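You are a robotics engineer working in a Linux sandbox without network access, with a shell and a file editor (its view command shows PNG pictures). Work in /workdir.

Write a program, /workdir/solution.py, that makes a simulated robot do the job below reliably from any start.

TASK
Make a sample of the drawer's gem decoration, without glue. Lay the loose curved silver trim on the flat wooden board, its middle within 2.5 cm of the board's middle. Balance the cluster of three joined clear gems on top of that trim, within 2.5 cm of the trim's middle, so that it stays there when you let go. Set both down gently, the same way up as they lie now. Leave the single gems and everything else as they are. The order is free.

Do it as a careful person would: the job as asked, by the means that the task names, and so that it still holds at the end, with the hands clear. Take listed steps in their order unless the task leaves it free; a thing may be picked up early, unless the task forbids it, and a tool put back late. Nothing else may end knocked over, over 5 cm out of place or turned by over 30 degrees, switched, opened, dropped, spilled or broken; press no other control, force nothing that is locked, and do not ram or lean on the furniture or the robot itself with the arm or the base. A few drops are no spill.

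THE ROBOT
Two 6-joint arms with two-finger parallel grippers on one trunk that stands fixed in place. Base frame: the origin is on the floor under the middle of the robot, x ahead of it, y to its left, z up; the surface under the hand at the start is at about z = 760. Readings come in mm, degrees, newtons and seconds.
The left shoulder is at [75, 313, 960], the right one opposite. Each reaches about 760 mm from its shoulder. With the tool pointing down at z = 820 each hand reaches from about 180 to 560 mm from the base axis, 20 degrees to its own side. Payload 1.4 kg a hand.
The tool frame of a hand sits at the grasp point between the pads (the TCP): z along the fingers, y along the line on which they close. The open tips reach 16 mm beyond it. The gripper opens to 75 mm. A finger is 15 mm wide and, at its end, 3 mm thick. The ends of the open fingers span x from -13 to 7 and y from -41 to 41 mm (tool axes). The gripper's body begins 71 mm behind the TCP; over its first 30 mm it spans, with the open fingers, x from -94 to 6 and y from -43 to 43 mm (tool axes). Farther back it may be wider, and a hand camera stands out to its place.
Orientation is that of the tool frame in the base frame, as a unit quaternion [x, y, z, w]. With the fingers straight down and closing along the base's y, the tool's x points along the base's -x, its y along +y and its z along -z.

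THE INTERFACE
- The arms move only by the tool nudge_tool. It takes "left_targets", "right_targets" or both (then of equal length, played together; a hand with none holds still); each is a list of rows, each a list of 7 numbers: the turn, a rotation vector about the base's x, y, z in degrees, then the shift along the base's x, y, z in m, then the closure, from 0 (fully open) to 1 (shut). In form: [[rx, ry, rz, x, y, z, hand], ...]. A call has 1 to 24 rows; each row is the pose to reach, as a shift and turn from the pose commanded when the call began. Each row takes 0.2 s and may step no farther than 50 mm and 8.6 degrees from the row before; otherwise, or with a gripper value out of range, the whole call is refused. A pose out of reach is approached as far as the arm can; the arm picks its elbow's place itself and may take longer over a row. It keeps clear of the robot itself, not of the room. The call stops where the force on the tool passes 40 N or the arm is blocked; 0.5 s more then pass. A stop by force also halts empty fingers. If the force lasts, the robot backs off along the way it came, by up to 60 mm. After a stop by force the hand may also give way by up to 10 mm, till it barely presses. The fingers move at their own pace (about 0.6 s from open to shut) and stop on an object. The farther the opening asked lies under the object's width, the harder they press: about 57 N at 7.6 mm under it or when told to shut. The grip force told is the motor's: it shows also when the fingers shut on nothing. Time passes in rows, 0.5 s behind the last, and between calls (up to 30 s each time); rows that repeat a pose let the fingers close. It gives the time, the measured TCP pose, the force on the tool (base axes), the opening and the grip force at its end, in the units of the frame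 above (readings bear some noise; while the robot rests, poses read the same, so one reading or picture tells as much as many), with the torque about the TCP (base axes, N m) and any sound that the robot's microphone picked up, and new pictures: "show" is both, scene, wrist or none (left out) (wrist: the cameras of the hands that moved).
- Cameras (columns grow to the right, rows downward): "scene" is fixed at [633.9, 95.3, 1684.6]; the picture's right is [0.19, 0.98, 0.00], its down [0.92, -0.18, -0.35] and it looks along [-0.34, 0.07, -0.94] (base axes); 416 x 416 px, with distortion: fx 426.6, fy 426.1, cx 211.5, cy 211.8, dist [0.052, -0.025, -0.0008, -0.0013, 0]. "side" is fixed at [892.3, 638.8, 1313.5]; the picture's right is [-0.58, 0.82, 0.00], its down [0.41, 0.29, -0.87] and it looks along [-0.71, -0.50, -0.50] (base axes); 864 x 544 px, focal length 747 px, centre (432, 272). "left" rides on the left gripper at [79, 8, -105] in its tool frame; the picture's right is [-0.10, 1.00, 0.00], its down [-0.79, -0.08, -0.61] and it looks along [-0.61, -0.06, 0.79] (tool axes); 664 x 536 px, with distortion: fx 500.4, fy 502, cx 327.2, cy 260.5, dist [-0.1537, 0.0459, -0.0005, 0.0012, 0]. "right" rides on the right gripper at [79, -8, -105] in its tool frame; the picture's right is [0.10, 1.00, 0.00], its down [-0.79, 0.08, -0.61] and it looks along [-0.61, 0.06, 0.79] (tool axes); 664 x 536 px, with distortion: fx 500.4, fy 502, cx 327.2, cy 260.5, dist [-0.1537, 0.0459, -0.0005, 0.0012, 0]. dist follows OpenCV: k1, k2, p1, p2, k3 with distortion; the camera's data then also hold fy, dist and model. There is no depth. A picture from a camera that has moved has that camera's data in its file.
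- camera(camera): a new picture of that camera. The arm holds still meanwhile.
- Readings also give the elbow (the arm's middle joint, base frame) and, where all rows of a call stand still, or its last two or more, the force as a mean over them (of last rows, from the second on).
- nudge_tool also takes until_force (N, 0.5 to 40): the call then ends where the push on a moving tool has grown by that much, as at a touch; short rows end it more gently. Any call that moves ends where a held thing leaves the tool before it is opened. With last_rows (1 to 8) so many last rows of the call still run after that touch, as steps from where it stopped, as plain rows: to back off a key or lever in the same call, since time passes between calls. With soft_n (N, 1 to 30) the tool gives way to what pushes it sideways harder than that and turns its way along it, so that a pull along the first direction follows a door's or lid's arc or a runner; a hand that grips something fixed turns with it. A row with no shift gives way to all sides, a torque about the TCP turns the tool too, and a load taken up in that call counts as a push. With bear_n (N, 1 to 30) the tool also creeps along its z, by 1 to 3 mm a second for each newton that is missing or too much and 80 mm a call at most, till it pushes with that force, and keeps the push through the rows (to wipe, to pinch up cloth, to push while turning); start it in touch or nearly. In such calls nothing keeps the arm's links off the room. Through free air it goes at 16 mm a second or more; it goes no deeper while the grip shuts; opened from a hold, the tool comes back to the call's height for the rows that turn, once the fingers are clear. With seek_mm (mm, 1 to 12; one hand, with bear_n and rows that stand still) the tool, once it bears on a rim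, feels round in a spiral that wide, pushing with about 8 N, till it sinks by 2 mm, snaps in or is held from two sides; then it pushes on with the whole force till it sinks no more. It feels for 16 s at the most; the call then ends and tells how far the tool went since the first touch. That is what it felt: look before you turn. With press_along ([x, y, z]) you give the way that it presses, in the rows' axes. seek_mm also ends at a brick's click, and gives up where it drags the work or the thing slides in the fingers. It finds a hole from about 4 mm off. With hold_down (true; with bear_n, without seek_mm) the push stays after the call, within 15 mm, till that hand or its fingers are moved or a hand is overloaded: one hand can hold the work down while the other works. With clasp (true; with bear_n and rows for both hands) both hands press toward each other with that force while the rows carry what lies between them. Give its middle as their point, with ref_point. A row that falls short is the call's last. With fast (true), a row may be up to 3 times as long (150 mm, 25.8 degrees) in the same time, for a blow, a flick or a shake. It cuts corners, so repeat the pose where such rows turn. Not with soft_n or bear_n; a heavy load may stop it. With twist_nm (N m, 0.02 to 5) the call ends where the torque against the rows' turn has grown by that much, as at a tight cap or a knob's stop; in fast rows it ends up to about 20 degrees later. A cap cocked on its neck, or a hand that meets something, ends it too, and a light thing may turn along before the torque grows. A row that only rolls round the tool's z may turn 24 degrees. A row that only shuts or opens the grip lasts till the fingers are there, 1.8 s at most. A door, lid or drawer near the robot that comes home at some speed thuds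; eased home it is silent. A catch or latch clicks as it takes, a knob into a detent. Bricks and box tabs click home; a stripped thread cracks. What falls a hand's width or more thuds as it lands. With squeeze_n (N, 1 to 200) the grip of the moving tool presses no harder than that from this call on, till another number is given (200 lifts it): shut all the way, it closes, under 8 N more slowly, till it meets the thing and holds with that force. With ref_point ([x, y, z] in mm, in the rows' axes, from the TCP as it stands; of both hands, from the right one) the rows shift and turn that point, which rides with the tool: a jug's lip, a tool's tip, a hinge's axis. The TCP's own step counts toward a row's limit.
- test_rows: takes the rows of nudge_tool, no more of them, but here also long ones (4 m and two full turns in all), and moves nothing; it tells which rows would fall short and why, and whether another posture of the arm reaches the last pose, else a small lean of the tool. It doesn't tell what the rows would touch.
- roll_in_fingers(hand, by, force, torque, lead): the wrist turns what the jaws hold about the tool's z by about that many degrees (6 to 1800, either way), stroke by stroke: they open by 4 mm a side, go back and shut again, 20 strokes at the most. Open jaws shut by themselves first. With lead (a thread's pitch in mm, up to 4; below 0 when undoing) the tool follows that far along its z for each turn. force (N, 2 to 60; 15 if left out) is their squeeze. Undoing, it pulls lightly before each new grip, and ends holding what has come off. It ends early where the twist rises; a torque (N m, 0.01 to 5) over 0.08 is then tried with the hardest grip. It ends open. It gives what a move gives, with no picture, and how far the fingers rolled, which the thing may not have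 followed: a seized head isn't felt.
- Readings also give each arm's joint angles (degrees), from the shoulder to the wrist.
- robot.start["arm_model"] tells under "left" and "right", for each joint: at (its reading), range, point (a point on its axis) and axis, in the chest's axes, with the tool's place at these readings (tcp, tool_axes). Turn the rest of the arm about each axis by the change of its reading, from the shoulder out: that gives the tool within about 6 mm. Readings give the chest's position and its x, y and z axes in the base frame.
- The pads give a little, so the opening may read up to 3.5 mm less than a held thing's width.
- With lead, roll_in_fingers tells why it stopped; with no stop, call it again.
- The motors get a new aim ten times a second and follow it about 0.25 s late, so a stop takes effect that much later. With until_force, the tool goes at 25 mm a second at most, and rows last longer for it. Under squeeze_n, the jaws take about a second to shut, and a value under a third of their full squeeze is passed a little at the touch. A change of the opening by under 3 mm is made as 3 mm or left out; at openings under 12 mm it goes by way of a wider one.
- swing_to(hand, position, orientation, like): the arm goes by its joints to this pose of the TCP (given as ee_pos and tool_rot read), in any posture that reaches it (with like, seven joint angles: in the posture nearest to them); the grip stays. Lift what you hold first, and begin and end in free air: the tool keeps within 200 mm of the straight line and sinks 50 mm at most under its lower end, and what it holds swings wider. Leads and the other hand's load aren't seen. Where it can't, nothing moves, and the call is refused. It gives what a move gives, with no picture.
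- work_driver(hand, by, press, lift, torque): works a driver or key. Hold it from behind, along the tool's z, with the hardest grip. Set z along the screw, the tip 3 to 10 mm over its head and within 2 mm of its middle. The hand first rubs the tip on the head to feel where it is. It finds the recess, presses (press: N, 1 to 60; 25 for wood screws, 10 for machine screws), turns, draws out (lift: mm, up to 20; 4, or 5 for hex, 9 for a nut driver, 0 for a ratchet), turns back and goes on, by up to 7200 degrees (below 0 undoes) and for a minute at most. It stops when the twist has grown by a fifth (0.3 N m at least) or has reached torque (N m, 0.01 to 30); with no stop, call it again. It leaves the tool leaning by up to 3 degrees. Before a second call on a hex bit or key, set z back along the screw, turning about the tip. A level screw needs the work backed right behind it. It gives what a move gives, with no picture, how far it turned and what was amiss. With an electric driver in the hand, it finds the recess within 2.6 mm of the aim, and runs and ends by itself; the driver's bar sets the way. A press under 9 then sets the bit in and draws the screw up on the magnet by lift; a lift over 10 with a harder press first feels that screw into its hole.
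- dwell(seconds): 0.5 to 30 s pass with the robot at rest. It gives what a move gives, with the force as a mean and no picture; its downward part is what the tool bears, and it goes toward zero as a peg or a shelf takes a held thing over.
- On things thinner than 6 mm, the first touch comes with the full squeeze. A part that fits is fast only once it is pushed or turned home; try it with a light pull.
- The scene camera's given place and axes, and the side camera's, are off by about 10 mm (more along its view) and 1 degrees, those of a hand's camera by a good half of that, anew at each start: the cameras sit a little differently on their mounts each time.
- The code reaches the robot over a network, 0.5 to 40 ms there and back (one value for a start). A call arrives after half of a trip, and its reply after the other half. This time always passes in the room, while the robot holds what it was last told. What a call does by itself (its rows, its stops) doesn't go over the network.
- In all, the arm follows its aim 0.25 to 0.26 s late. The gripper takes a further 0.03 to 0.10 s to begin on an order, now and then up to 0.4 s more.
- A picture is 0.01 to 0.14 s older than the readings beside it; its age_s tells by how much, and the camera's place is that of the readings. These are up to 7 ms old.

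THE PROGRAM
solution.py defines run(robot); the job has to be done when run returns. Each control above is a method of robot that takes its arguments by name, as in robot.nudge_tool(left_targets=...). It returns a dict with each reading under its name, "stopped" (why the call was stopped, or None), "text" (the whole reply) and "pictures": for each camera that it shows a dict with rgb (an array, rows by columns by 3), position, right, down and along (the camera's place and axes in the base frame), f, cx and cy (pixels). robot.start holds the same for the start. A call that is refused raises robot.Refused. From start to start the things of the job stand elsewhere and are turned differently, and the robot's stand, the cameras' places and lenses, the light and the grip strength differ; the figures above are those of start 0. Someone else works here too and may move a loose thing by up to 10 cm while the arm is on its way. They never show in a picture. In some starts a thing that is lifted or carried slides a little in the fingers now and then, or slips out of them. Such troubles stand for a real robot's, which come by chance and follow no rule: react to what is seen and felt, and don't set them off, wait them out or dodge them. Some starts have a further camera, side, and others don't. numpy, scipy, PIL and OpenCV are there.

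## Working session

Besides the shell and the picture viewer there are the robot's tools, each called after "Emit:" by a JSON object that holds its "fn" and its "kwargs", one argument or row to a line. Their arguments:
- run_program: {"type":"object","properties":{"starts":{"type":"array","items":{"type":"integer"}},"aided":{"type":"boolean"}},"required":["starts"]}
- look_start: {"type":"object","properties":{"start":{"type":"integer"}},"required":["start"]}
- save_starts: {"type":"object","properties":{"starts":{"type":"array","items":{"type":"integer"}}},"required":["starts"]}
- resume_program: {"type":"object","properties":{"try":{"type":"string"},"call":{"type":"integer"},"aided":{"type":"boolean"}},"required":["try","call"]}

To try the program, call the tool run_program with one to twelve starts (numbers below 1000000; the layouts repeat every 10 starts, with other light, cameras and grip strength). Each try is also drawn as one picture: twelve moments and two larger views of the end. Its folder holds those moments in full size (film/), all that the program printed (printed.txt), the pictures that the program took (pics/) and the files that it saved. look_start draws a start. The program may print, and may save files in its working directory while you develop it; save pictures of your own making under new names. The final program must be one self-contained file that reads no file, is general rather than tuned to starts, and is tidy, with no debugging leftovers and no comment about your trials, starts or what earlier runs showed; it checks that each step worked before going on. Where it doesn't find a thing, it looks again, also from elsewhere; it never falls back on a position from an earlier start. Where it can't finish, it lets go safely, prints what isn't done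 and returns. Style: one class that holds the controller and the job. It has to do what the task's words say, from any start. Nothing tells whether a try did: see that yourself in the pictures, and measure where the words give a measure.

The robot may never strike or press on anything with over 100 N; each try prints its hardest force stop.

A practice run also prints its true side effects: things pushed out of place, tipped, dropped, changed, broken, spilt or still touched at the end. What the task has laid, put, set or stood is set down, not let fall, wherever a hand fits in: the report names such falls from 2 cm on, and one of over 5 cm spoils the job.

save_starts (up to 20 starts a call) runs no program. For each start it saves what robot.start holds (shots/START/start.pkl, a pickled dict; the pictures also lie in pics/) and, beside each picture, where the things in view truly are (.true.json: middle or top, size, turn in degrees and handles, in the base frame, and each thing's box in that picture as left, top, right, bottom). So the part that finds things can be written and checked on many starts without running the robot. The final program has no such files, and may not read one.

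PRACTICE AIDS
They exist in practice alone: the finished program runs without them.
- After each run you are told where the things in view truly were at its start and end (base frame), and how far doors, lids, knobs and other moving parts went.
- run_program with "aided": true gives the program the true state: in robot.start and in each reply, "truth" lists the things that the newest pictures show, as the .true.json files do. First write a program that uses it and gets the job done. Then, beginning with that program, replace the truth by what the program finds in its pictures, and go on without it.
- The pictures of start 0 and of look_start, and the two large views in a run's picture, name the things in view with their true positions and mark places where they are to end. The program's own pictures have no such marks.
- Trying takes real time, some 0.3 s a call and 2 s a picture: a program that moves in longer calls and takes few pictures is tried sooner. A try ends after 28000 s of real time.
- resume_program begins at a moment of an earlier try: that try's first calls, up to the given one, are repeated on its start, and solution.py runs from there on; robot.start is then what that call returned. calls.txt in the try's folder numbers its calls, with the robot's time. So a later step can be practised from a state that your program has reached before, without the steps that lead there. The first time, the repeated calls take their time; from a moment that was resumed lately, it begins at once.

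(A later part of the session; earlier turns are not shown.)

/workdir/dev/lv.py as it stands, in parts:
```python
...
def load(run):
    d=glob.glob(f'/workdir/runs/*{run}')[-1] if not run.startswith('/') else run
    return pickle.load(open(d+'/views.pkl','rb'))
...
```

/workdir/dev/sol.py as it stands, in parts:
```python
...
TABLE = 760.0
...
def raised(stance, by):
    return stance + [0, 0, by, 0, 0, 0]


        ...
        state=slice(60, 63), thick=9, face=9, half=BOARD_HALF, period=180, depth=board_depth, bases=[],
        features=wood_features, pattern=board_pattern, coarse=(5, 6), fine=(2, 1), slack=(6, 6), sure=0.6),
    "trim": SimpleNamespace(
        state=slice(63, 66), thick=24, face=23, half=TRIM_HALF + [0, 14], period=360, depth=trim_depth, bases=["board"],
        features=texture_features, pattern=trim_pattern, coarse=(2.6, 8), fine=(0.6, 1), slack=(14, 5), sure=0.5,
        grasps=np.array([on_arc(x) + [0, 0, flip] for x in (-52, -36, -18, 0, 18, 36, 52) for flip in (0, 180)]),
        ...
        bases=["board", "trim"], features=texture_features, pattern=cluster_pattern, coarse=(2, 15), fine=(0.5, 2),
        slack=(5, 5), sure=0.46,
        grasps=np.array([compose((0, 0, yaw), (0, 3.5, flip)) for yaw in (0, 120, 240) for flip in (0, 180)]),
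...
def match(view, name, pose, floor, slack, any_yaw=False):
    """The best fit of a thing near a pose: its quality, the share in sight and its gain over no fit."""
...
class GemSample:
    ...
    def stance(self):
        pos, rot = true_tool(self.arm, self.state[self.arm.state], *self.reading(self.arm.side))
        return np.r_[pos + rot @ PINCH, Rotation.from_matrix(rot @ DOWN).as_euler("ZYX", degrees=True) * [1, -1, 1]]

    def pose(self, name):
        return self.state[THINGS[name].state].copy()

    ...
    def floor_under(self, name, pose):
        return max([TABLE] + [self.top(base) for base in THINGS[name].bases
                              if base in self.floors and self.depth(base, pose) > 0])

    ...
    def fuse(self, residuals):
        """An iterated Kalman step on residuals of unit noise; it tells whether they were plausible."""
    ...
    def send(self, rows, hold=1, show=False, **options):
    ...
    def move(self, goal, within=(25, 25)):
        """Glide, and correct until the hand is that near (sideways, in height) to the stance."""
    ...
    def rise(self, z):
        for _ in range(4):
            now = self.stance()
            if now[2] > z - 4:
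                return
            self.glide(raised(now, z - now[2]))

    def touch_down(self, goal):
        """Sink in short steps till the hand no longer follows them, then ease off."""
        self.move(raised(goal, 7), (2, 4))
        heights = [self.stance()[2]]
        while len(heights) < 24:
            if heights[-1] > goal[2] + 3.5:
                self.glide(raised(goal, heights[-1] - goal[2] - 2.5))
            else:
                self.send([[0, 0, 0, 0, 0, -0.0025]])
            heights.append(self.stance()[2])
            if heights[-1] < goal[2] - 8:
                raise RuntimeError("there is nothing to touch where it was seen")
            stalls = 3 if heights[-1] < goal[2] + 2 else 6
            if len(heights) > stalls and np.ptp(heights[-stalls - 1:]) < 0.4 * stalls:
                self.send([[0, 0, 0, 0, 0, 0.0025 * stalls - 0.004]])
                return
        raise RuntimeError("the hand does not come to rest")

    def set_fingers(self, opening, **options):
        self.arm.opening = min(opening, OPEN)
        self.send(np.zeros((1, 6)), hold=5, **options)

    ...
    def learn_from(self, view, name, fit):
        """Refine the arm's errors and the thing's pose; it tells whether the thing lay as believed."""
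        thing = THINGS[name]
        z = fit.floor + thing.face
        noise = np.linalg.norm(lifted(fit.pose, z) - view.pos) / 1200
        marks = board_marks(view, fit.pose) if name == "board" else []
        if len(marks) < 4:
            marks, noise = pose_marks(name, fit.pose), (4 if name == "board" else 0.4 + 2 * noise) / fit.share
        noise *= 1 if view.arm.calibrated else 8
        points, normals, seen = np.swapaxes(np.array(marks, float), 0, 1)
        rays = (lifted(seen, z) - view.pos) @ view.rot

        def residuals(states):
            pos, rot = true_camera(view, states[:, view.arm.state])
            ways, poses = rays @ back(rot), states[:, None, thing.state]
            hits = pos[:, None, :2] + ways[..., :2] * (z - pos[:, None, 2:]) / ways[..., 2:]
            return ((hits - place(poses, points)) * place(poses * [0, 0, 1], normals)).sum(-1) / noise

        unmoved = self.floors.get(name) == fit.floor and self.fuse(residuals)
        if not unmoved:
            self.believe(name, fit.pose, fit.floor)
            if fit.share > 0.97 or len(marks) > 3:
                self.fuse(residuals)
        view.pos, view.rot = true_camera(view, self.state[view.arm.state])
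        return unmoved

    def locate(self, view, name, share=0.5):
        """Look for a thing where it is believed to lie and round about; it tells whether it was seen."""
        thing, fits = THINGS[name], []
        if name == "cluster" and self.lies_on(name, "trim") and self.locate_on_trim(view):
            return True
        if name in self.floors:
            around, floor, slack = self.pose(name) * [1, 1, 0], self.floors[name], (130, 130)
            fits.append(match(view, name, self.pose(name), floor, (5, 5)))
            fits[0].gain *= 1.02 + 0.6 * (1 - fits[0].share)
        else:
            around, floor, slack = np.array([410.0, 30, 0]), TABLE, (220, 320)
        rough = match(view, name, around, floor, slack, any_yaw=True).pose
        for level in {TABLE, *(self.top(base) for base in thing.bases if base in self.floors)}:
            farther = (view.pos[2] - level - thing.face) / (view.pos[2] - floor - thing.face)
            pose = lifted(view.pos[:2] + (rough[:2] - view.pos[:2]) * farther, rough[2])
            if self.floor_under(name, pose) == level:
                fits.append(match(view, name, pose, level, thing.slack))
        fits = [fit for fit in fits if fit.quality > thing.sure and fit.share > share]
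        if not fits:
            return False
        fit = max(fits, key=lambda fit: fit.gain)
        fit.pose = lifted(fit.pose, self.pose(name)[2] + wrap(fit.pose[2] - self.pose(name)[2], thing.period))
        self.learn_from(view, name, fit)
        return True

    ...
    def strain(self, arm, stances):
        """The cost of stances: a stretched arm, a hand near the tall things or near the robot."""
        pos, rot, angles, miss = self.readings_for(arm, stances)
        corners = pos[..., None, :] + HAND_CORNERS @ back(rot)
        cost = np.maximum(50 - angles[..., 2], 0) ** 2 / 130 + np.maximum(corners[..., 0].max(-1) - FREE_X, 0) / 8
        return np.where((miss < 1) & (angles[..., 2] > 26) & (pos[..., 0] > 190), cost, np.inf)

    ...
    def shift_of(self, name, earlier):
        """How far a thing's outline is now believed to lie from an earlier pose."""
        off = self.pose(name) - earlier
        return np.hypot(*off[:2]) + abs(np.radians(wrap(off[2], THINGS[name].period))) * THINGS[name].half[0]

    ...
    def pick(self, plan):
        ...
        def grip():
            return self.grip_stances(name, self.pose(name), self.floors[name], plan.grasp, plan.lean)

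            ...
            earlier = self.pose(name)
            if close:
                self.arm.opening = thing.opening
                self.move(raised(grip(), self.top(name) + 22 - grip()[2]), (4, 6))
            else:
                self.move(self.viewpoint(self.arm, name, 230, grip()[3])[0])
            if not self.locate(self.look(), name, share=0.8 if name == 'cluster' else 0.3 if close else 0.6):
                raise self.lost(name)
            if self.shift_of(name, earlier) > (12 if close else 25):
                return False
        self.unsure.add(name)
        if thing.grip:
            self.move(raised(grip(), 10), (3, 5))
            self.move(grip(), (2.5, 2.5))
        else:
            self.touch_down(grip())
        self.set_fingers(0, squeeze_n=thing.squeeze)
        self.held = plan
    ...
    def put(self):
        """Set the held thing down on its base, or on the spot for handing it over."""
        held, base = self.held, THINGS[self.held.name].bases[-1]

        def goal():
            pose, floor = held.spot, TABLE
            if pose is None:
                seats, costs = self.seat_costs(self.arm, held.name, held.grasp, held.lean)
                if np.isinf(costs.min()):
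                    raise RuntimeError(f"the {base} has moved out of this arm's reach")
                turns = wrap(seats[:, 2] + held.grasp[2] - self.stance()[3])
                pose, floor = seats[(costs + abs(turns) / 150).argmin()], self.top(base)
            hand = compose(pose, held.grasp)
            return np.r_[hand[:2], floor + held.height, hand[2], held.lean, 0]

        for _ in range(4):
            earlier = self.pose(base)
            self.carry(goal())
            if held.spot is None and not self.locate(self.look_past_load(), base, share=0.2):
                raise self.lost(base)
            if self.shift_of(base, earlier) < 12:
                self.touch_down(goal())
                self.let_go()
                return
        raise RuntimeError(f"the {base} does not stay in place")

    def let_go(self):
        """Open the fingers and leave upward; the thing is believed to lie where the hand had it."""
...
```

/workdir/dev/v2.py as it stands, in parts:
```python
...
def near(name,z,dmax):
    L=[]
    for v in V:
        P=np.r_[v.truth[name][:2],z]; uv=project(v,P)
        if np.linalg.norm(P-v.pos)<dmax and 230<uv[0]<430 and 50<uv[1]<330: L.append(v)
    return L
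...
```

View /tmp/s.png

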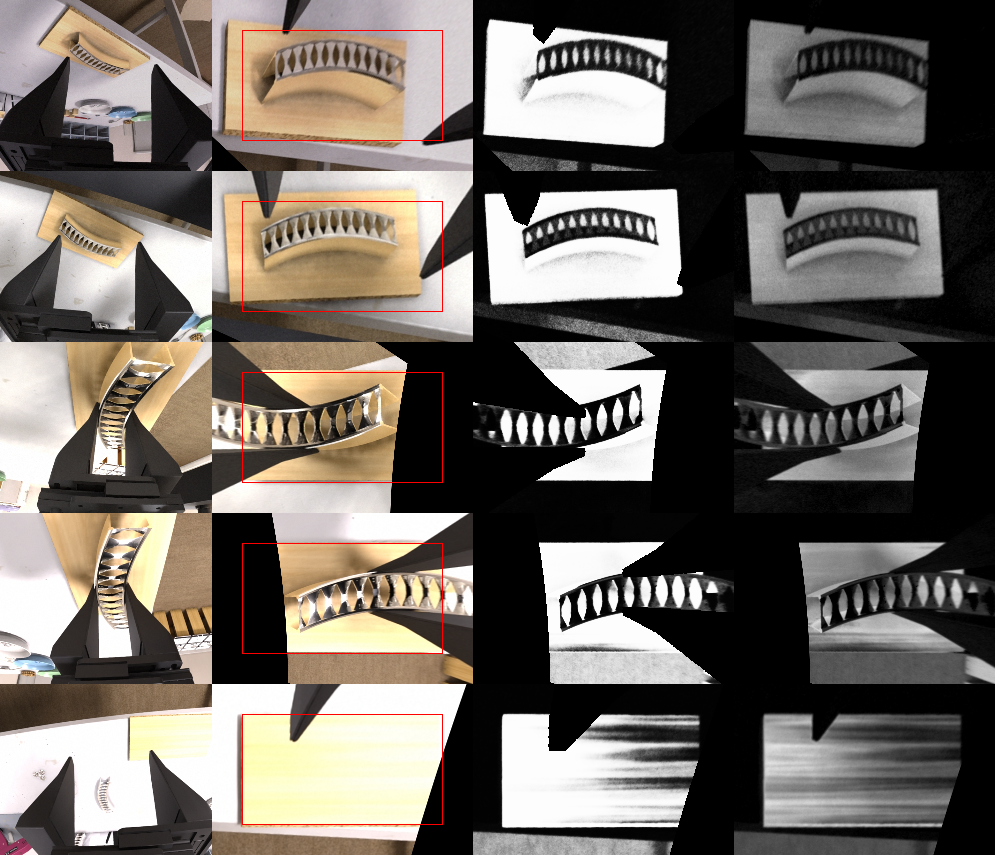

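```bash
cd /workdir && sed -n 154,172p runs/011_start33/trace.txt | cut -c1-200; grep -n "!!" runs/011_start33/trace.txt; cat runs/011_start33/printed.txt; cat dev/a5.py
```

```text
  !! put RuntimeError('the board is not where it was seen')
  c41 t=143.3 l rows=3 d=[ -0.  -0. -10.] st=[379.3 277.8 791.4  88.2  15.5  -0.9] w=27.1 g=27.2 F=[0.6, -0.8, 1.5] q3=120.2 
  c42 t=144.7 l rows=3 d=[-3.7 -0.1 -6.2] st=[375.5 277.6 784.3  88.1  15.4  -0.3] w=27.1 g=27.7 F=[0.3, 0.0, 1.3] q3=121.0 
 moved goal=[375.5 277.7 785.3  88.   15.4  -0.2] off=[ 0.  -0.1 -1.   0.1 -0.  -0.2] 
  c43 t=146.1 l rows=3 d=[ 0.   0.1 -2.5] st=[374.5 277.6 782.5  88.   15.4  -0. ] w=27.1 g=26.8 F=[-2.3, 0.2, 3.4] q3=121.2 
  c44 t=147.5 l rows=3 d=[ 1.   0.  -2.5] st=[374.6 277.7 782.   88.   15.2  -0. ] w=27.1 g=26.9 F=[-2.9, -0.1, 2.9] q3=121.1 
  c45 t=148.9 l rows=3 d=[ 0.9 -0.1 -2.5] st=[375.2 278.  780.7  87.9  15.2   0.1] w=27.1 g=26.5 F=[-1.1, 0.0, 4.4] q3=121.0 
  c46 t=149.8 l rows=1 d=[ 0.   0.  -2.5] st=[375.6 278.  779.9  87.7  15.   -0.1] w=27.1 g=26.4 F=[-1.1, -0.4, 5.7] q3=121.1 
  c47 t=150.8 l rows=1 d=[ 0.   0.  -2.5] st=[375.9 278.2 779.   87.8  15.2  -0.1] w=27.1 g=27.5 F=[-0.7, -1.1, 10.0] q3=121.2 
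  c48 t=151.7 l rows=1 d=[ 0.   0.  -2.5] st=[376.  277.7 778.8  87.7  15.1  -0.1] w=27.1 g=26.6 F=[-0.8, -0.6, 9.5] q3=121.2 
  c49 t=152.6 l rows=1 d=[ 0.   0.  -2.5] st=[376.2 277.7 778.5  87.7  15.1  -0.1] w=27.1 g=27.1 F=[-0.1, -0.1, 11.7] q3=121.2 
  c50 t=153.6 l rows=1 d=[ 0.   0.  -2.5] st=[376.  277.9 778.4  87.7  15.1  -0.1] w=27.1 g=27.0 F=[-2.7, -0.4, 12.7] q3=121.3 
  c51 t=154.5 l rows=1 d=[0.  0.  3.5] st=[376.1 277.5 778.6  87.7  15.   -0.2] w=27.1 g=26.5 F=[-1.5, 0.3, 9.7] q3=121.2 
 touched goal=[375.5 277.7 778.3  88.   15.4  -0.2] off=[ 0.6 -0.2  0.3 -0.2 -0.4 -0. ] 
  c52 t=157.1 l rows=1 d=[0. 0. 0.] st=[375.8 277.3 779.9  87.6  15.1  -0.1] w=74.5 g=0.1 F=[0.3, 0.0, 0.5] q3=121.2 
  c53 t=158.9 l rows=5 d=[ 0.   0.1 50.3] st=[371.3 277.8 809.2  87.2  15.2   1.4] w=74.5 g=0.1 F=[0.5, 1.3, -1.9] q3=118.0 
  c54 t=160.5 l rows=4 d=[ 0.   0.  20.9] st=[371.3 277.6 829.9  87.2  15.1   1.3] w=74.5 g=0.0 F=[2.5, 0.1, -2.6] q3=115.8 
  c55 t=165.0 l rows=16 d=[-17.5   6.2  26.2] st=[356.9 280.6 861.8  42.    3.   -0.3] w=74.5 g=0.0 F=[-2.5, -1.2, -1.0] q3=112.1 
  c56 t=168.6 l rows=14 d=[-19.2   2.   19.3] st=[337.  283.1 883.2  -4.1  -9.9  -0.3] w=74.5 g=0.1 F=[-4.2, 0.6, -0.4] q3=98.2 
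154:  !! put RuntimeError('the board is not where it was seen')
313:  !! touch_down RuntimeError('there is nothing to touch where it was seen')
314:  !! pick RuntimeError('there is nothing to touch where it was seen')
Trouble: the board is not where it was seen; looking again.
Trouble: there is nothing to touch where it was seen; looking again.
Done: the trim lies on the board.
Done: the cluster lies on the trim.
# touch-down traces: z minus final z, per step, with the force reading
import re,glob,sys,numpy as np
for f in sorted(sum([glob.glob(f'/workdir/runs/{p}*/trace.txt') for p in sys.argv[1:]],[])):
    L=[l for l in open(f)]
    for i,l in enumerate(L):
        if l.startswith(' touched'):
            g=float(re.search(r'goal=\[(.*?)\]',l).group(1).split()[2])
            j=i-1;out=[]
            while L[j].startswith('  c'): j-=1
            for k in [j-1]+list(range(j+1,i)):
                st=[float(x) for x in re.search(r'st=\[(.*?)\]',L[k]).group(1).split()]
                F=eval(re.search(r'F=(\[.*?\])',L[k]).group(1))
                out.append(f'{st[2]-g:.1f}({F[2]:.0f})')
            print(f[14:25],L[k].split()[2],f'{g:.0f}',re.search(r'q3=(\d+)',L[k]).group(1),' '.join(out))
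```

```bash
cd /workdir && sed -n 268,322p runs/011_start33/trace.txt | cut -c1-190
```

```text
 locate board True pose=[376.2 277.2  87.4] floor=760.0 err=[1.2 2.2 0.4] z=764.0 tilt=0 
     match board fine fl=760 -> [376.  273.2  87.4] q=0.82 share=1.00
     match board any fl=760 -> [376.2 272.2  90. ] q=0.81 share=1.00
     match board fine fl=760 -> [376.2 274.2  88. ] q=0.81 share=1.00
   learn board unmoved=True 
 locate board True pose=[376.4 277.4  87.4] floor=760.0 err=[1.4 2.4 0.4] z=764.0 tilt=0 
     match board fine fl=760 -> [376.3 275.4  87.4] q=0.82 share=1.00
     match board any fl=760 -> [376.4 277.4  90. ] q=0.76 share=1.00
     match board fine fl=760 -> [376.4 275.4  88. ] q=0.79 share=1.00
   learn board unmoved=True 
 locate board True pose=[376.5 277.4  87.5] floor=760.0 err=[1.5 2.4 0.5] z=764.0 tilt=0 
CALIBRATED [ 0.1  0.1  0.4 -2.  -1.3  2.   0.   0.  -0.   0.6  0.9 -0.   0.1 -1.1  0.1 -2.4 -1.4 -2.9  0.4 -0.2  0.3 -3.8 -5.1 -2.5] [10.1s]
PLAN cluster left grasp=[0.  3.5 0. ] lean=0.0 spot=None 
  c75 t=236.8 r rows=21 d=[  47.8 -373.9   45.8] st=[ 431.1 -235.6  910.8   43.5   12.2    0.2] w=75.0 g=0.1 F=[0.0, 0.9, -0.2] q3=88.0 
  c76 t=241.2 r rows=18 d=[-202.5 -177.6   58.6] st=[ 231.6 -422.   968.8    0.4    0.1    0.1] w=75.0 g=0.1 F=[2.9, -0.9, 1.4] q3=107.7 
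 moved goal=[ 230. -420.  965.    0.    0.    0.] off=[ 1.6 -2.   3.8  0.4  0.1  0.1] 
  c77 t=244.9 l rows=15 d=[  67.8 -135.4   -0.2] st=[305.2 291.  964.7  -0.7   0.6   0. ] w=74.5 g=0.0 F=[-3.6, -0.9, -1.8] q3=102.6 
  c78 t=248.9 l rows=16 d=[ -26.5 -165.8    1.4] st=[281.1 131.3 965.1   0.1   0.1  -0.1] w=74.5 g=0.1 F=[-2.8, 2.2, -2.3] q3=95.8 
 moved goal=[280. 130. 965.   0.   0.   0.] off=[ 1.1  1.3  0.1  0.1  0.1 -0.1] 
  c79 t=254.3 l rows=22 d=[ 157.4 -210.4 -107.9] st=[441.  -80.9 856.8  63.1 -14.9  -0.4] w=74.5 g=0.0 F=[-7.7, 5.8, -1.5] q3=38.9 
 moved goal=[438.5 -81.7 853.2  63.4 -15.    0. ] off=[ 2.5  0.8  3.6 -0.3  0.1 -0.4] 
  c80 t=255.7 l rows=1 d=[0. 0. 0.] st=[441.  -81.  856.9  63.1 -14.9  -0.4] w=74.5 g=0.1 F=[-6.2, 5.4, 0.0] q3=38.9 
LOOK 18 
     match cluster fine fl=760 -> [449.2 -72.2  46.4] q=0.70 share=1.00
     match cluster any fl=760 -> [448.4 -71.5  45. ] q=0.65 share=1.00
     match cluster fine fl=760 -> [449.4 -72.5  47. ] q=0.70 share=1.00
   learn cluster unmoved=True 
 locate cluster True pose=[449.1 -72.2  46.5] floor=760.0 err=[1.4 1.  0.5] z=763.0 tilt=0 REL=[2.3 2.7 0. ] [1.5s]
  c81 t=259.9 l rows=10 d=[  4.    6.6 -68.7] st=[442.2 -69.2 777.1  47.7  -0.8   1.5] w=55.6 g=0.0 F=[0.2, 0.7, -3.1] q3=13.8 
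  c82 t=261.3 l rows=3 d=[ 4.1 -0.4 11.1] st=[446.8 -71.1 788.4  46.2  -0.1  -0.2] w=55.6 g=0.1 F=[-0.9, 1.1, -0.6] q3=16.5 
 moved goal=[446.6 -69.8 788.   46.5   0.    0. ] off=[ 0.2 -1.3  0.4 -0.3 -0.1 -0.2] 
  c83 t=262.7 l rows=1 d=[0. 0. 0.] st=[447.1 -71.1 790.   46.2  -0.1  -0.5] w=55.6 g=0.0 F=[-1.1, 0.7, -0.2] q3=16.8 
LOOK 19 
     match cluster fine fl=760 -> [453.1 -75.2  48.5] q=0.57 share=1.00
     match cluster any fl=760 -> [453.1 -76.2  45. ] q=0.53 share=1.00
     match cluster fine fl=760 -> [453.8 -76.2  47. ] q=0.60 share=1.00
   learn cluster unmoved=False 
 locate cluster True pose=[453.8 -76.2  47. ] floor=760.0 err=[ 6.1 -3.   1. ] z=763.0 tilt=0 REL=[-3.2  5.4  0.5] [1.5s]
  c84 t=265.4 l rows=4 d=[  4.   -2.9 -21.6] st=[446.4 -69.3 776.3  46.2   0.2   0.5] w=55.6 g=0.1 F=[0.2, -0.2, -0.9] q3=15.1 REACH 
  c85 t=266.7 l rows=3 d=[ 4.7 -4.4 -8. ] st=[452.8 -74.8 767.3  46.8   0.2  -1. ] w=55.6 g=0.1 F=[-0.3, 0.7, -3.5] q3=13.1 
 moved goal=[451.3 -73.8 769.   47.    0.    0. ] off=[ 1.5 -1.  -1.7 -0.2  0.2 -1. ] 
  c86 t=268.3 l rows=3 d=[-1.   0.6 -2.8] st=[453.8 -74.5 777.3  47.1   0.2  -1.4] w=55.6 g=0.1 F=[-3.3, 2.5, 2.7] q3=16.5 
  c87 t=269.7 l rows=3 d=[-2.   0.3 -3.3] st=[447.3 -70.4 770.8  47.1   0.    0.4] w=55.6 g=0.1 F=[-4.8, 3.0, 0.8] q3=19.4 
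  c88 t=270.9 l rows=4 d=[ 3.9 -3.3 -2.9] st=[447.7 -70.9 766.4  46.9   0.1   0.5] w=55.6 g=0.1 F=[1.0, -1.1, -0.9] q3=15.2 REACH 
  c89 t=272.1 l rows=3 d=[ 4.  -3.3 -2.6] st=[442.9 -66.6 749.9  47.1  -0.1   2.5] w=55.6 g=0.2 F=[-0.4, 0.2, -3.8] q3=13.1 REACH 
  !! touch_down RuntimeError('there is nothing to touch where it was seen')
  !! pick RuntimeError('there is nothing to touch where it was seen')
  c90 t=273.3 l rows=7 d=[ 0.6  0.8 82.9] st=[450.4 -73.  778.   47.    0.1  -0.5] w=55.6 g=0.1 F=[0.5, -0.1, -1.2] q3=14.0 REACH 
  c91 t=274.4 l rows=5 d=[ 0.6  0.4 53.8] st=[445.8 -69.3 789.1  46.9   0.1   0.3] w=55.6 g=0.0 F=[-0.3, 0.7, -3.9] q3=12.8 REACH 
  c92 t=275.6 l rows=5 d=[ 0.4  0.3 42.5] st=[446.6 -69.7 804.3  47.1   0.1  -0.5] w=55.6 g=0.0 F=[0.5, 0.6, -1.5] q3=13.6 REACH 
  c93 t=276.8 l rows=4 d=[ 0.3  0.2 26.8] st=[445.4 -68.  815.8  47.1   0.1  -0.6] w=55.6 g=0.0 F=[-0.4, 0.0, -2.5] q3=13.2 REACH 
  c94 t=280.7 l rows=12 d=[-20.9  21.2  21.9] st=[423.3 -45.8 839.1   2.2   4.2   0.1] w=74.5 g=0.0 F=[4.6, -4.3, -1.5] q3=27.4 
  c95 t=284.7 l rows=16 d=[-18.1  22.6  21.1] st=[408.3 -23.3 862.9 -43.5  10.   -0.5] w=74.5 g=0.0 F=[3.0, -2.7, -1.5] q3=58.0 
 moved goal=[406.4 -24.1 861.6 -43.7  10.    0. ] off=[ 1.9  0.9  1.3  0.2 -0.  -0.5] 
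  c96 t=286.1 l rows=1 d=[0. 0. 0.] st=[408.2 -23.3 863.  -43.6  10.   -0.5] w=74.5 g=0.0 F=[3.4, -2.3, 0.4] q3=58.0 
```

```bash
cd /workdir && python3 dev/a5.py 011
```

```text
011_start26 r 775 64 5.7(2) 5.8(2) 4.7(2) 2.0(3) 0.8(4) 0.8(4) 0.5(5) 0.5(6) 0.6(6)
011_start26 r 762 92 7.4(1) 5.0(0) 1.8(2) 1.2(1) -0.9(2) -1.2(3) -1.3(3) -1.4(6) -1.2(4)
011_start26 r 794 44 6.2(-1) 5.3(-1) 2.1(0) 1.8(1) 0.1(2) 0.0(3) -0.1(5) -0.3(5) -0.1(4)
011_start29 l 781 119 10.5(0) 9.3(0) 8.2(1) 6.8(1) 2.4(-0) 0.6(1) -0.9(2) -1.4(4) -1.8(5) -2.0(6) -1.7(4)
011_start29 r 762 76 5.4(1) 2.9(1) 0.9(2) 0.1(3) 0.0(4) -0.1(5) 0.1(3)
011_start29 r 795 52 7.9(-0) 6.3(-0) 6.4(-1) 6.1(-0) 4.0(-0) 4.4(1) 0.0(1) -1.2(1) -1.2(2) -1.5(3) -1.6(4) -1.5(2)
011_start31 l 776 132 4.7(1) 1.0(1) 0.6(3) 0.4(4) 0.1(6) 0.3(4)
011_start31 r 762 121 9.2(3) 3.6(1) 1.1(1) 0.1(3) -0.2(4) -0.4(6) -0.7(8) -0.5(7)
011_start31 r 761 131 5.9(2) 3.4(2) 1.1(1) 0.4(3) 0.1(6) -0.1(8) -0.4(11) -0.1(8)
011_start31 l 762 58 8.9(1) 2.5(1) 1.7(-0) 0.8(1) 0.3(2) 0.1(3) 0.0(3) 0.3(4)
011_start31 l 795 132 6.5(2) 4.1(2) 1.7(1) -0.3(2) -2.2(3) -2.3(6) -2.5(8) -3.0(9) -2.8(7)
011_start33 l 778 121 6.0(1) 4.2(3) 3.7(3) 2.4(4) 1.6(6) 0.7(10) 0.5(10) 0.2(12) 0.1(13) 0.3(10)
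011_start33 r 762 52 7.1(0) 2.7(2) 2.4(1) -0.2(0) -0.4(1) -0.5(4) -0.7(4) -0.5(2)
011_start33 r 761 100 5.9(0) 4.7(1) 1.4(1) 1.1(1) -0.5(2) -0.6(4) -0.7(6) -0.7(6) -0.6(3)
011_start33 l 762 57 7.3(1) 5.7(2) 2.2(1) 0.3(2) 0.0(3) 0.0(4) -0.2(5) 0.0(3)
011_start33 l 795 121 5.5(1) 1.8(0) 0.6(2) -1.5(2) -1.9(3) -2.2(5) -2.5(7) -2.3(3)
011_start35 l 775 136 10.0(1) 5.5(1) 3.3(-0) 0.6(1) -0.6(2) -1.1(3) -1.5(6) -1.8(8) -1.3(6)
011_start35 l 762 31 10.5(0) 2.3(1) 2.1(1) 1.9(2) 1.5(2) 1.7(0)
011_start35 l 796 124 6.2(0) 2.6(1) 0.6(0) -1.1(1) -2.5(2) -2.7(4) -3.0(6) -2.9(9) -2.6(6)
011_start36 r 778 46 3.9(1) 1.3(0) 0.7(2) 0.5(2) 0.1(3) 0.0(3)
011_start36 r 762 79 7.9(0) 4.7(2) 1.6(1) -0.7(2) -0.9(2) -1.0(3) -1.1(5) -0.9(3)
011_start36 r 793 42 7.1(-1) 7.7(-2) 11.7(0) 10.0(1) 6.4(-0) 8.2(1) 6.4(2) 3.5(0) 2.5(1) 1.8(1) 0.3(4) 0.1(3) 0.0(5) -0.1(6) 0.0(3)
011_start40 l 775 109 8.3(2) 5.1(1) 2.1(1) 0.4(2) 0.2(3) -0.1(4) -0.4(5) -0.2(4)
011_start40 l 762 48 6.8(0) 4.3(1) 1.3(0) -0.1(2) -0.8(2) -0.8(3) -1.0(4) -0.8(2)
011_start40 l 794 98 6.8(2) 3.8(2) 2.1(1) 1.0(2) -0.5(3) -0.4(4) -0.7(4) -0.8(7) -0.7(5)
011_start42 r 779 49 7.1(0) 5.1(0) 5.1(1) 4.6(3) 3.7(1) 2.5(3) 2.4(2) 2.1(3) 0.5(5) 0.3(5) 0.1(6) 0.0(7) 0.1(6)
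011_start42 l 762 65 5.0(0) 4.3(2) 3.2(1) 1.8(2) -0.6(2) -1.1(5) -1.0(4) -1.1(5) -0.9(3)
011_start42 l 794 89 10.8(1) 6.6(0) 5.6(1) 2.0(-0) 1.4(2) 0.0(3) 0.0(4) 0.0(4) -0.2(6) -0.1(4)
011_start44 l 777 99 5.3(2) 1.5(1) -0.8(1) -1.1(2) -1.6(3) -1.8(3) -1.6(3)
011_start44 r 762 62 5.2(2) 1.1(1) 0.4(1) 0.3(2) 0.1(4) 0.4(3)
011_start44 r 762 66 5.4(1) 3.0(1) 1.3(1) 0.1(2) 0.0(2) -0.3(3) -0.3(4) -0.1(2)
011_start44 l 762 64 5.7(1) 1.7(2) -0.4(2) -0.6(3) -0.8(4) -1.0(4) -0.7(3)
011_start44 l 794 65 9.9(1) 7.2(0) 4.5(-0) 1.8(0) 0.0(1) -0.2(2) -0.3(2) -0.4(3) -0.3(3)
011_start47 l 778 117 10.9(1) 7.5(1) 5.5(0) 2.9(0) 1.0(1) -0.5(2) -0.7(3) -1.2(6) -1.3(7) -1.1(4)
011_start47 l 762 82 6.0(1) 3.7(2) 2.4(2) 0.8(2) -1.1(1) -1.4(4) -1.5(4) -1.6(6) -1.5(5)
011_start47 l 794 116 6.3(0) 5.1(1) 3.1(2) 1.1(1) 0.1(2) -0.1(4) -0.2(5) -0.8(8) -0.5(5)
```

```bash
cd /workdir && cat solution.py | tail -40; ls runs/012_start47; cat runs/012_start47/printed.txt
```

```text
import numpy as np
def run(robot):
    def go(z,c,n=2,show='none',tag=''):
        r=robot.nudge_tool(left_targets=[[0,0,0,0,0,z/1000*min(1,(i+1)/max(1,n-1)),c] for i in range(n)],show=show)
        T={t['name']:t for t in r.get('truth') or []}
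        print(tag,r['left_ee_pos'],r['left_ft_force'],r['left_width'],[(T[k]['centre'],T[k].get('tilt')) for k in ('silver trim','gem cluster') if k in T] if show!='none' else '')
    go(0,1,show='wrist',tag='start')
    go(6,1,tag='ease6')
    go(5.5,1,show='wrist',tag='ease11.5')
    go(0,1-44/75,6,show='wrist',tag='open44')
    go(0,0,6,show='wrist',tag='open75')
    go(40,0,6,show='wrist',tag='up')
calls.txt
film
film.png
pics
printed.txt
solution.py
start [287.7, 82.5, 809.7] [-0.8, 1.0, 7.9] 35.5 [([292.0, 99.0, 781.0], 0), ([286.0, 95.0, 796.0], 0)]
ease6 [287.7, 82.5, 810.1] [0.4, -0.4, 4.9] 35.5 
ease11.5 [287.5, 82.7, 810.4] [-0.1, 0.4, 1.7] 35.5 [([292.0, 99.0, 781.0], 0), ([286.0, 95.0, 796.0], 0)]
open44 [287.6, 82.7, 810.6] [0.3, 0.9, 0.1] 44.5 [([291.0, 98.0, 781.0], 0), ([284.0, 94.0, 796.0], 0)]
open75 [287.5, 82.6, 810.5] [0.2, -1.0, 0.5] 75.0 [([291.0, 98.0, 781.0], 0), ([284.0, 94.0, 796.0], 0)]
up [285.1, 85.8, 844.1] [1.3, -1.0, -1.8] 75.0 [([291.0, 98.0, 781.0], 0), ([284.0, 94.0, 796.0], 0)]
```

```bash
cd /workdir && python3 - <<'E'
import json,glob
for s in range(10):
    fs=glob.glob(f'shots/{s}/**/*.true.json',recursive=True)
    T={}
    for f in fs:
        d=json.load(open(f))
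        d=d if isinstance(d,list) else d.get('things',d)
        for t in d: T[t['name']]=t
    print(s,[(k,v.get('centre') or v.get('top'),v.get('yaw')) for k,v in T.items()])
E
```

```text
0 [('silver trim', [518.0, 146.0, 772.0], -90.0), ('trial board', [346.0, 73.0, 764.0], -102.0), ('gem cluster', [385.0, -109.0, 763.0], 135.0), ('clear gem', [614.0, 443.0, 767.0], -67.0), ('black gem', [602.0, 581.0, 767.0], -136.0), ('orange gem', [609.0, 559.0, 767.0], -83.0), ('white dish', [605.0, 425.0, 773.0], -90.0), ('blue dish', [605.0, 575.0, 773.0], -90.0)]
1 [('silver trim', [454.0, 16.0, 772.0], -90.0), ('trial board', [294.0, 199.0, 764.0], 64.0), ('gem cluster', [340.0, -181.0, 763.0], -113.0), ('glue gun switch', [605.0, -302.0, 887.0], None), ('hot glue gun', [605.0, -328.0, 832.0], 90.0), ('glue gun trigger', [605.0, -330.0, 808.0], None), ('silicone mat', [605.0, -300.0, 761.0], -90.0), ('clear gem', [557.0, 421.0, 767.0], -133.0), ('white dish', [555.0, 425.0, 773.0], -90.0)]
2 [('silver trim', [503.0, -60.0, 772.0], -90.0), ('trial board', [403.0, 164.0, 764.0], -6.0), ('gem cluster', [437.0, 3.0, 763.0], -83.0), ('glue stick', [655.0, -352.0, 893.0], -90.0), ('hot glue gun', [655.0, -328.0, 832.0], 90.0), ('silicone mat', [655.0, -300.0, 761.0], -90.0)]
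3 [('silver trim', [539.0, 98.0, 772.0], -90.0), ('trial board', [375.0, 275.0, 764.0], 87.0), ('gem cluster', [447.0, -76.0, 763.0], -14.0), ('clear gem', [685.0, 477.0, 767.0], -128.0), ('white dish', [655.0, 475.0, 773.0], -90.0)]
4 [('silver trim', [564.0, 30.0, 772.0], -90.0), ('trial board', [491.0, 230.0, 764.0], -172.0), ('gem cluster', [487.0, -112.0, 763.0], 91.0), ('clear gem', [636.0, 488.0, 767.0], 154.0)]
5 [('silver trim', [451.0, 78.0, 772.0], -90.0), ('trial board', [283.0, 131.0, 764.0], 78.0), ('gem cluster', [373.0, -145.0, 763.0], 18.0), ('glue stick', [605.0, -352.0, 893.0], -90.0), ('hot glue gun', [605.0, -328.0, 832.0], 90.0), ('glue gun trigger', [605.0, -330.0, 808.0], None), ('silicone mat', [605.0, -300.0, 761.0], -90.0), ('clear gem', [557.0, 421.0, 767.0], -133.0), ('white dish', [555.0, 425.0, 773.0], -90.0)]
6 [('silver trim', [520.0, -49.0, 772.0], -90.0), ('trial board', [382.0, 122.0, 764.0], 105.0), ('gem cluster', [421.0, -100.0, 763.0], -175.0), ('glue gun switch', [705.0, -352.0, 887.0], None), ('glue stick', [705.0, -402.0, 893.0], -90.0), ('hot glue gun', [705.0, -378.0, 832.0], 90.0), ('glue gun trigger', [705.0, -380.0, 808.0], None), ('silicone mat', [705.0, -350.0, 761.0], -90.0)]
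7 [('silver trim', [436.0, 126.0, 772.0], -90.0), ('trial board', [290.0, 100.0, 764.0], -90.0), ('gem cluster', [269.0, -46.0, 763.0], 2.0), ('clear gem', [564.0, 443.0, 767.0], -67.0), ('white dish', [555.0, 425.0, 773.0], -90.0), ('wooden block', [670.0, 400.0, 772.0], -80.0)]
8 [('silver trim', [497.0, -34.0, 772.0], -90.0), ('trial board', [367.0, 131.0, 764.0], -91.0), ('gem cluster', [308.0, -173.0, 763.0], -98.0), ('hot glue gun', [655.0, -328.0, 832.0], 90.0), ('clear gem', [599.0, 397.0, 767.0], -8.0)]
9 [('silver trim', [519.0, 124.0, 772.0], -90.0), ('trial board', [333.0, 70.0, 764.0], 81.0), ('gem cluster', [471.0, -95.0, 763.0], 100.0), ('clear gem', [635.0, 427.0, 767.0], -128.0), ('white dish', [605.0, 425.0, 773.0], -90.0)]
```

View /workdir/start0/pics/000_side.png

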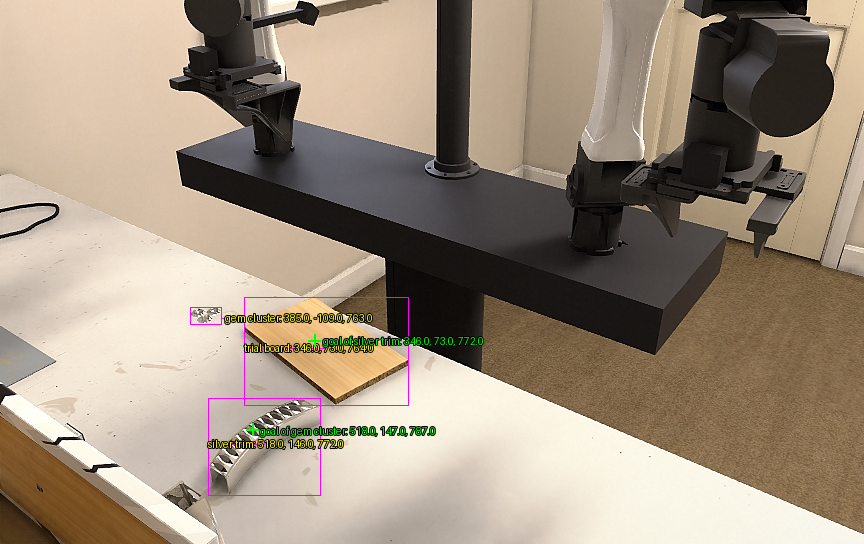

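```bash
cd /workdir && cp dev/sol.py dev/sol_v2.py && python3 - <<'E'
s=open('dev/sol.py').read()
def rep(a,b,n=1):
    global s
    assert s.count(a)==n,(a,s.count(a)); s=s.replace(a,b)
# flip check
rep('''        unmoved = self.floors.get(name) == fit.floor and self.fuse(residuals)
        if not unmoved:
''','''        unmoved = self.floors.get(name) == fit.floor and abs(fit.pose[2] - self.pose(name)[2]) < 30 and self.fuse(residuals)
        if not unmoved:
''')
# credit
rep('''            fits.append(match(view, name, self.pose(name), floor, (5, 5)))
            fits[0].gain *= 1.02 + 0.6 * (1 - fits[0].share)
''','''            near = match(view, name, self.pose(name), floor, (5, 5))
            near.gain *= 1.02 + 0.6 * (1 - near.share)
            near.quality += thing.credit * (1 - near.share)
            fits.append(near)
''')
rep('''slack=(6, 6), sure=0.6),''','''slack=(6, 6), sure=0.6, credit=0.4),''')
rep('''slack=(14, 5), sure=0.5,''','''slack=(14, 5), sure=0.5, credit=0.05,''')
rep('''slack=(5, 5), sure=0.46,''','''slack=(5, 5), sure=0.46, credit=0,''')
# touch down
rep('''    def touch_down(self, goal):
        """Sink in short steps till the hand no longer follows them, then ease off."""
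        self.move(raised(goal, 7), (2, 4))
        heights = [self.stance()[2]]
        while len(heights) < 24:''','''    def touch_down(self, goal, clearance=7):
        """Sink in short steps till the hand no longer follows them, then ease off."""
        self.move(raised(goal, clearance), (2, 4))
        heights = [self.stance()[2]]
        while len(heights) < 22 + clearance / 2.5:''')
rep('''    def set_fingers(self''','''    def unload(self):
        """Lift the command till the hand just follows; fingers that open under load drag things along."""
        lowest = self.stance()[2]
        for _ in range(4):
            if self.stance()[2] < lowest + 0.45:
                self.send([[0, 0, 0, 0, 0, 0.003]])

    def set_fingers(self''')
rep('''                self.touch_down(goal())
                self.let_go()''','''                self.touch_down(goal())
                self.unload()
                self.let_go()''')
rep('''            now = self.stance()
            floor = self.floor_under(self.held.name, now)
            if now[2] > floor + self.held.height + 3:
                try:
                    self.touch_down(raised(now, floor + self.held.height - now[2]))
                except RuntimeError as trouble:
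                    print(f"While putting the {self.held.name} down: {trouble}.")
''','''            clearance = self.stance()[2] - self.held.height - TABLE
            try:
                self.touch_down(raised(self.stance(), -clearance), clearance)
                self.unload()
            except RuntimeError as trouble:
                print(f"While putting the {self.held.name} down: {trouble}.")
''')
rep('''            if self.shift_of(name, earlier) > (12 if close else 25):
                return False''','''            if self.shift_of(name, earlier) > (12 if close else 25) or np.isinf(self.strain(self.arm, grip())):
                return False''')
rep("0) ** 2 / 130 +","0) ** 2 / 100 +")
open('dev/sol.py','w').write(s)
E
cat dev/sol.py dev/debug.py > solution.py; python3 -c "import solution" ; rm -f trace.txt
```

```text
(no output)
```

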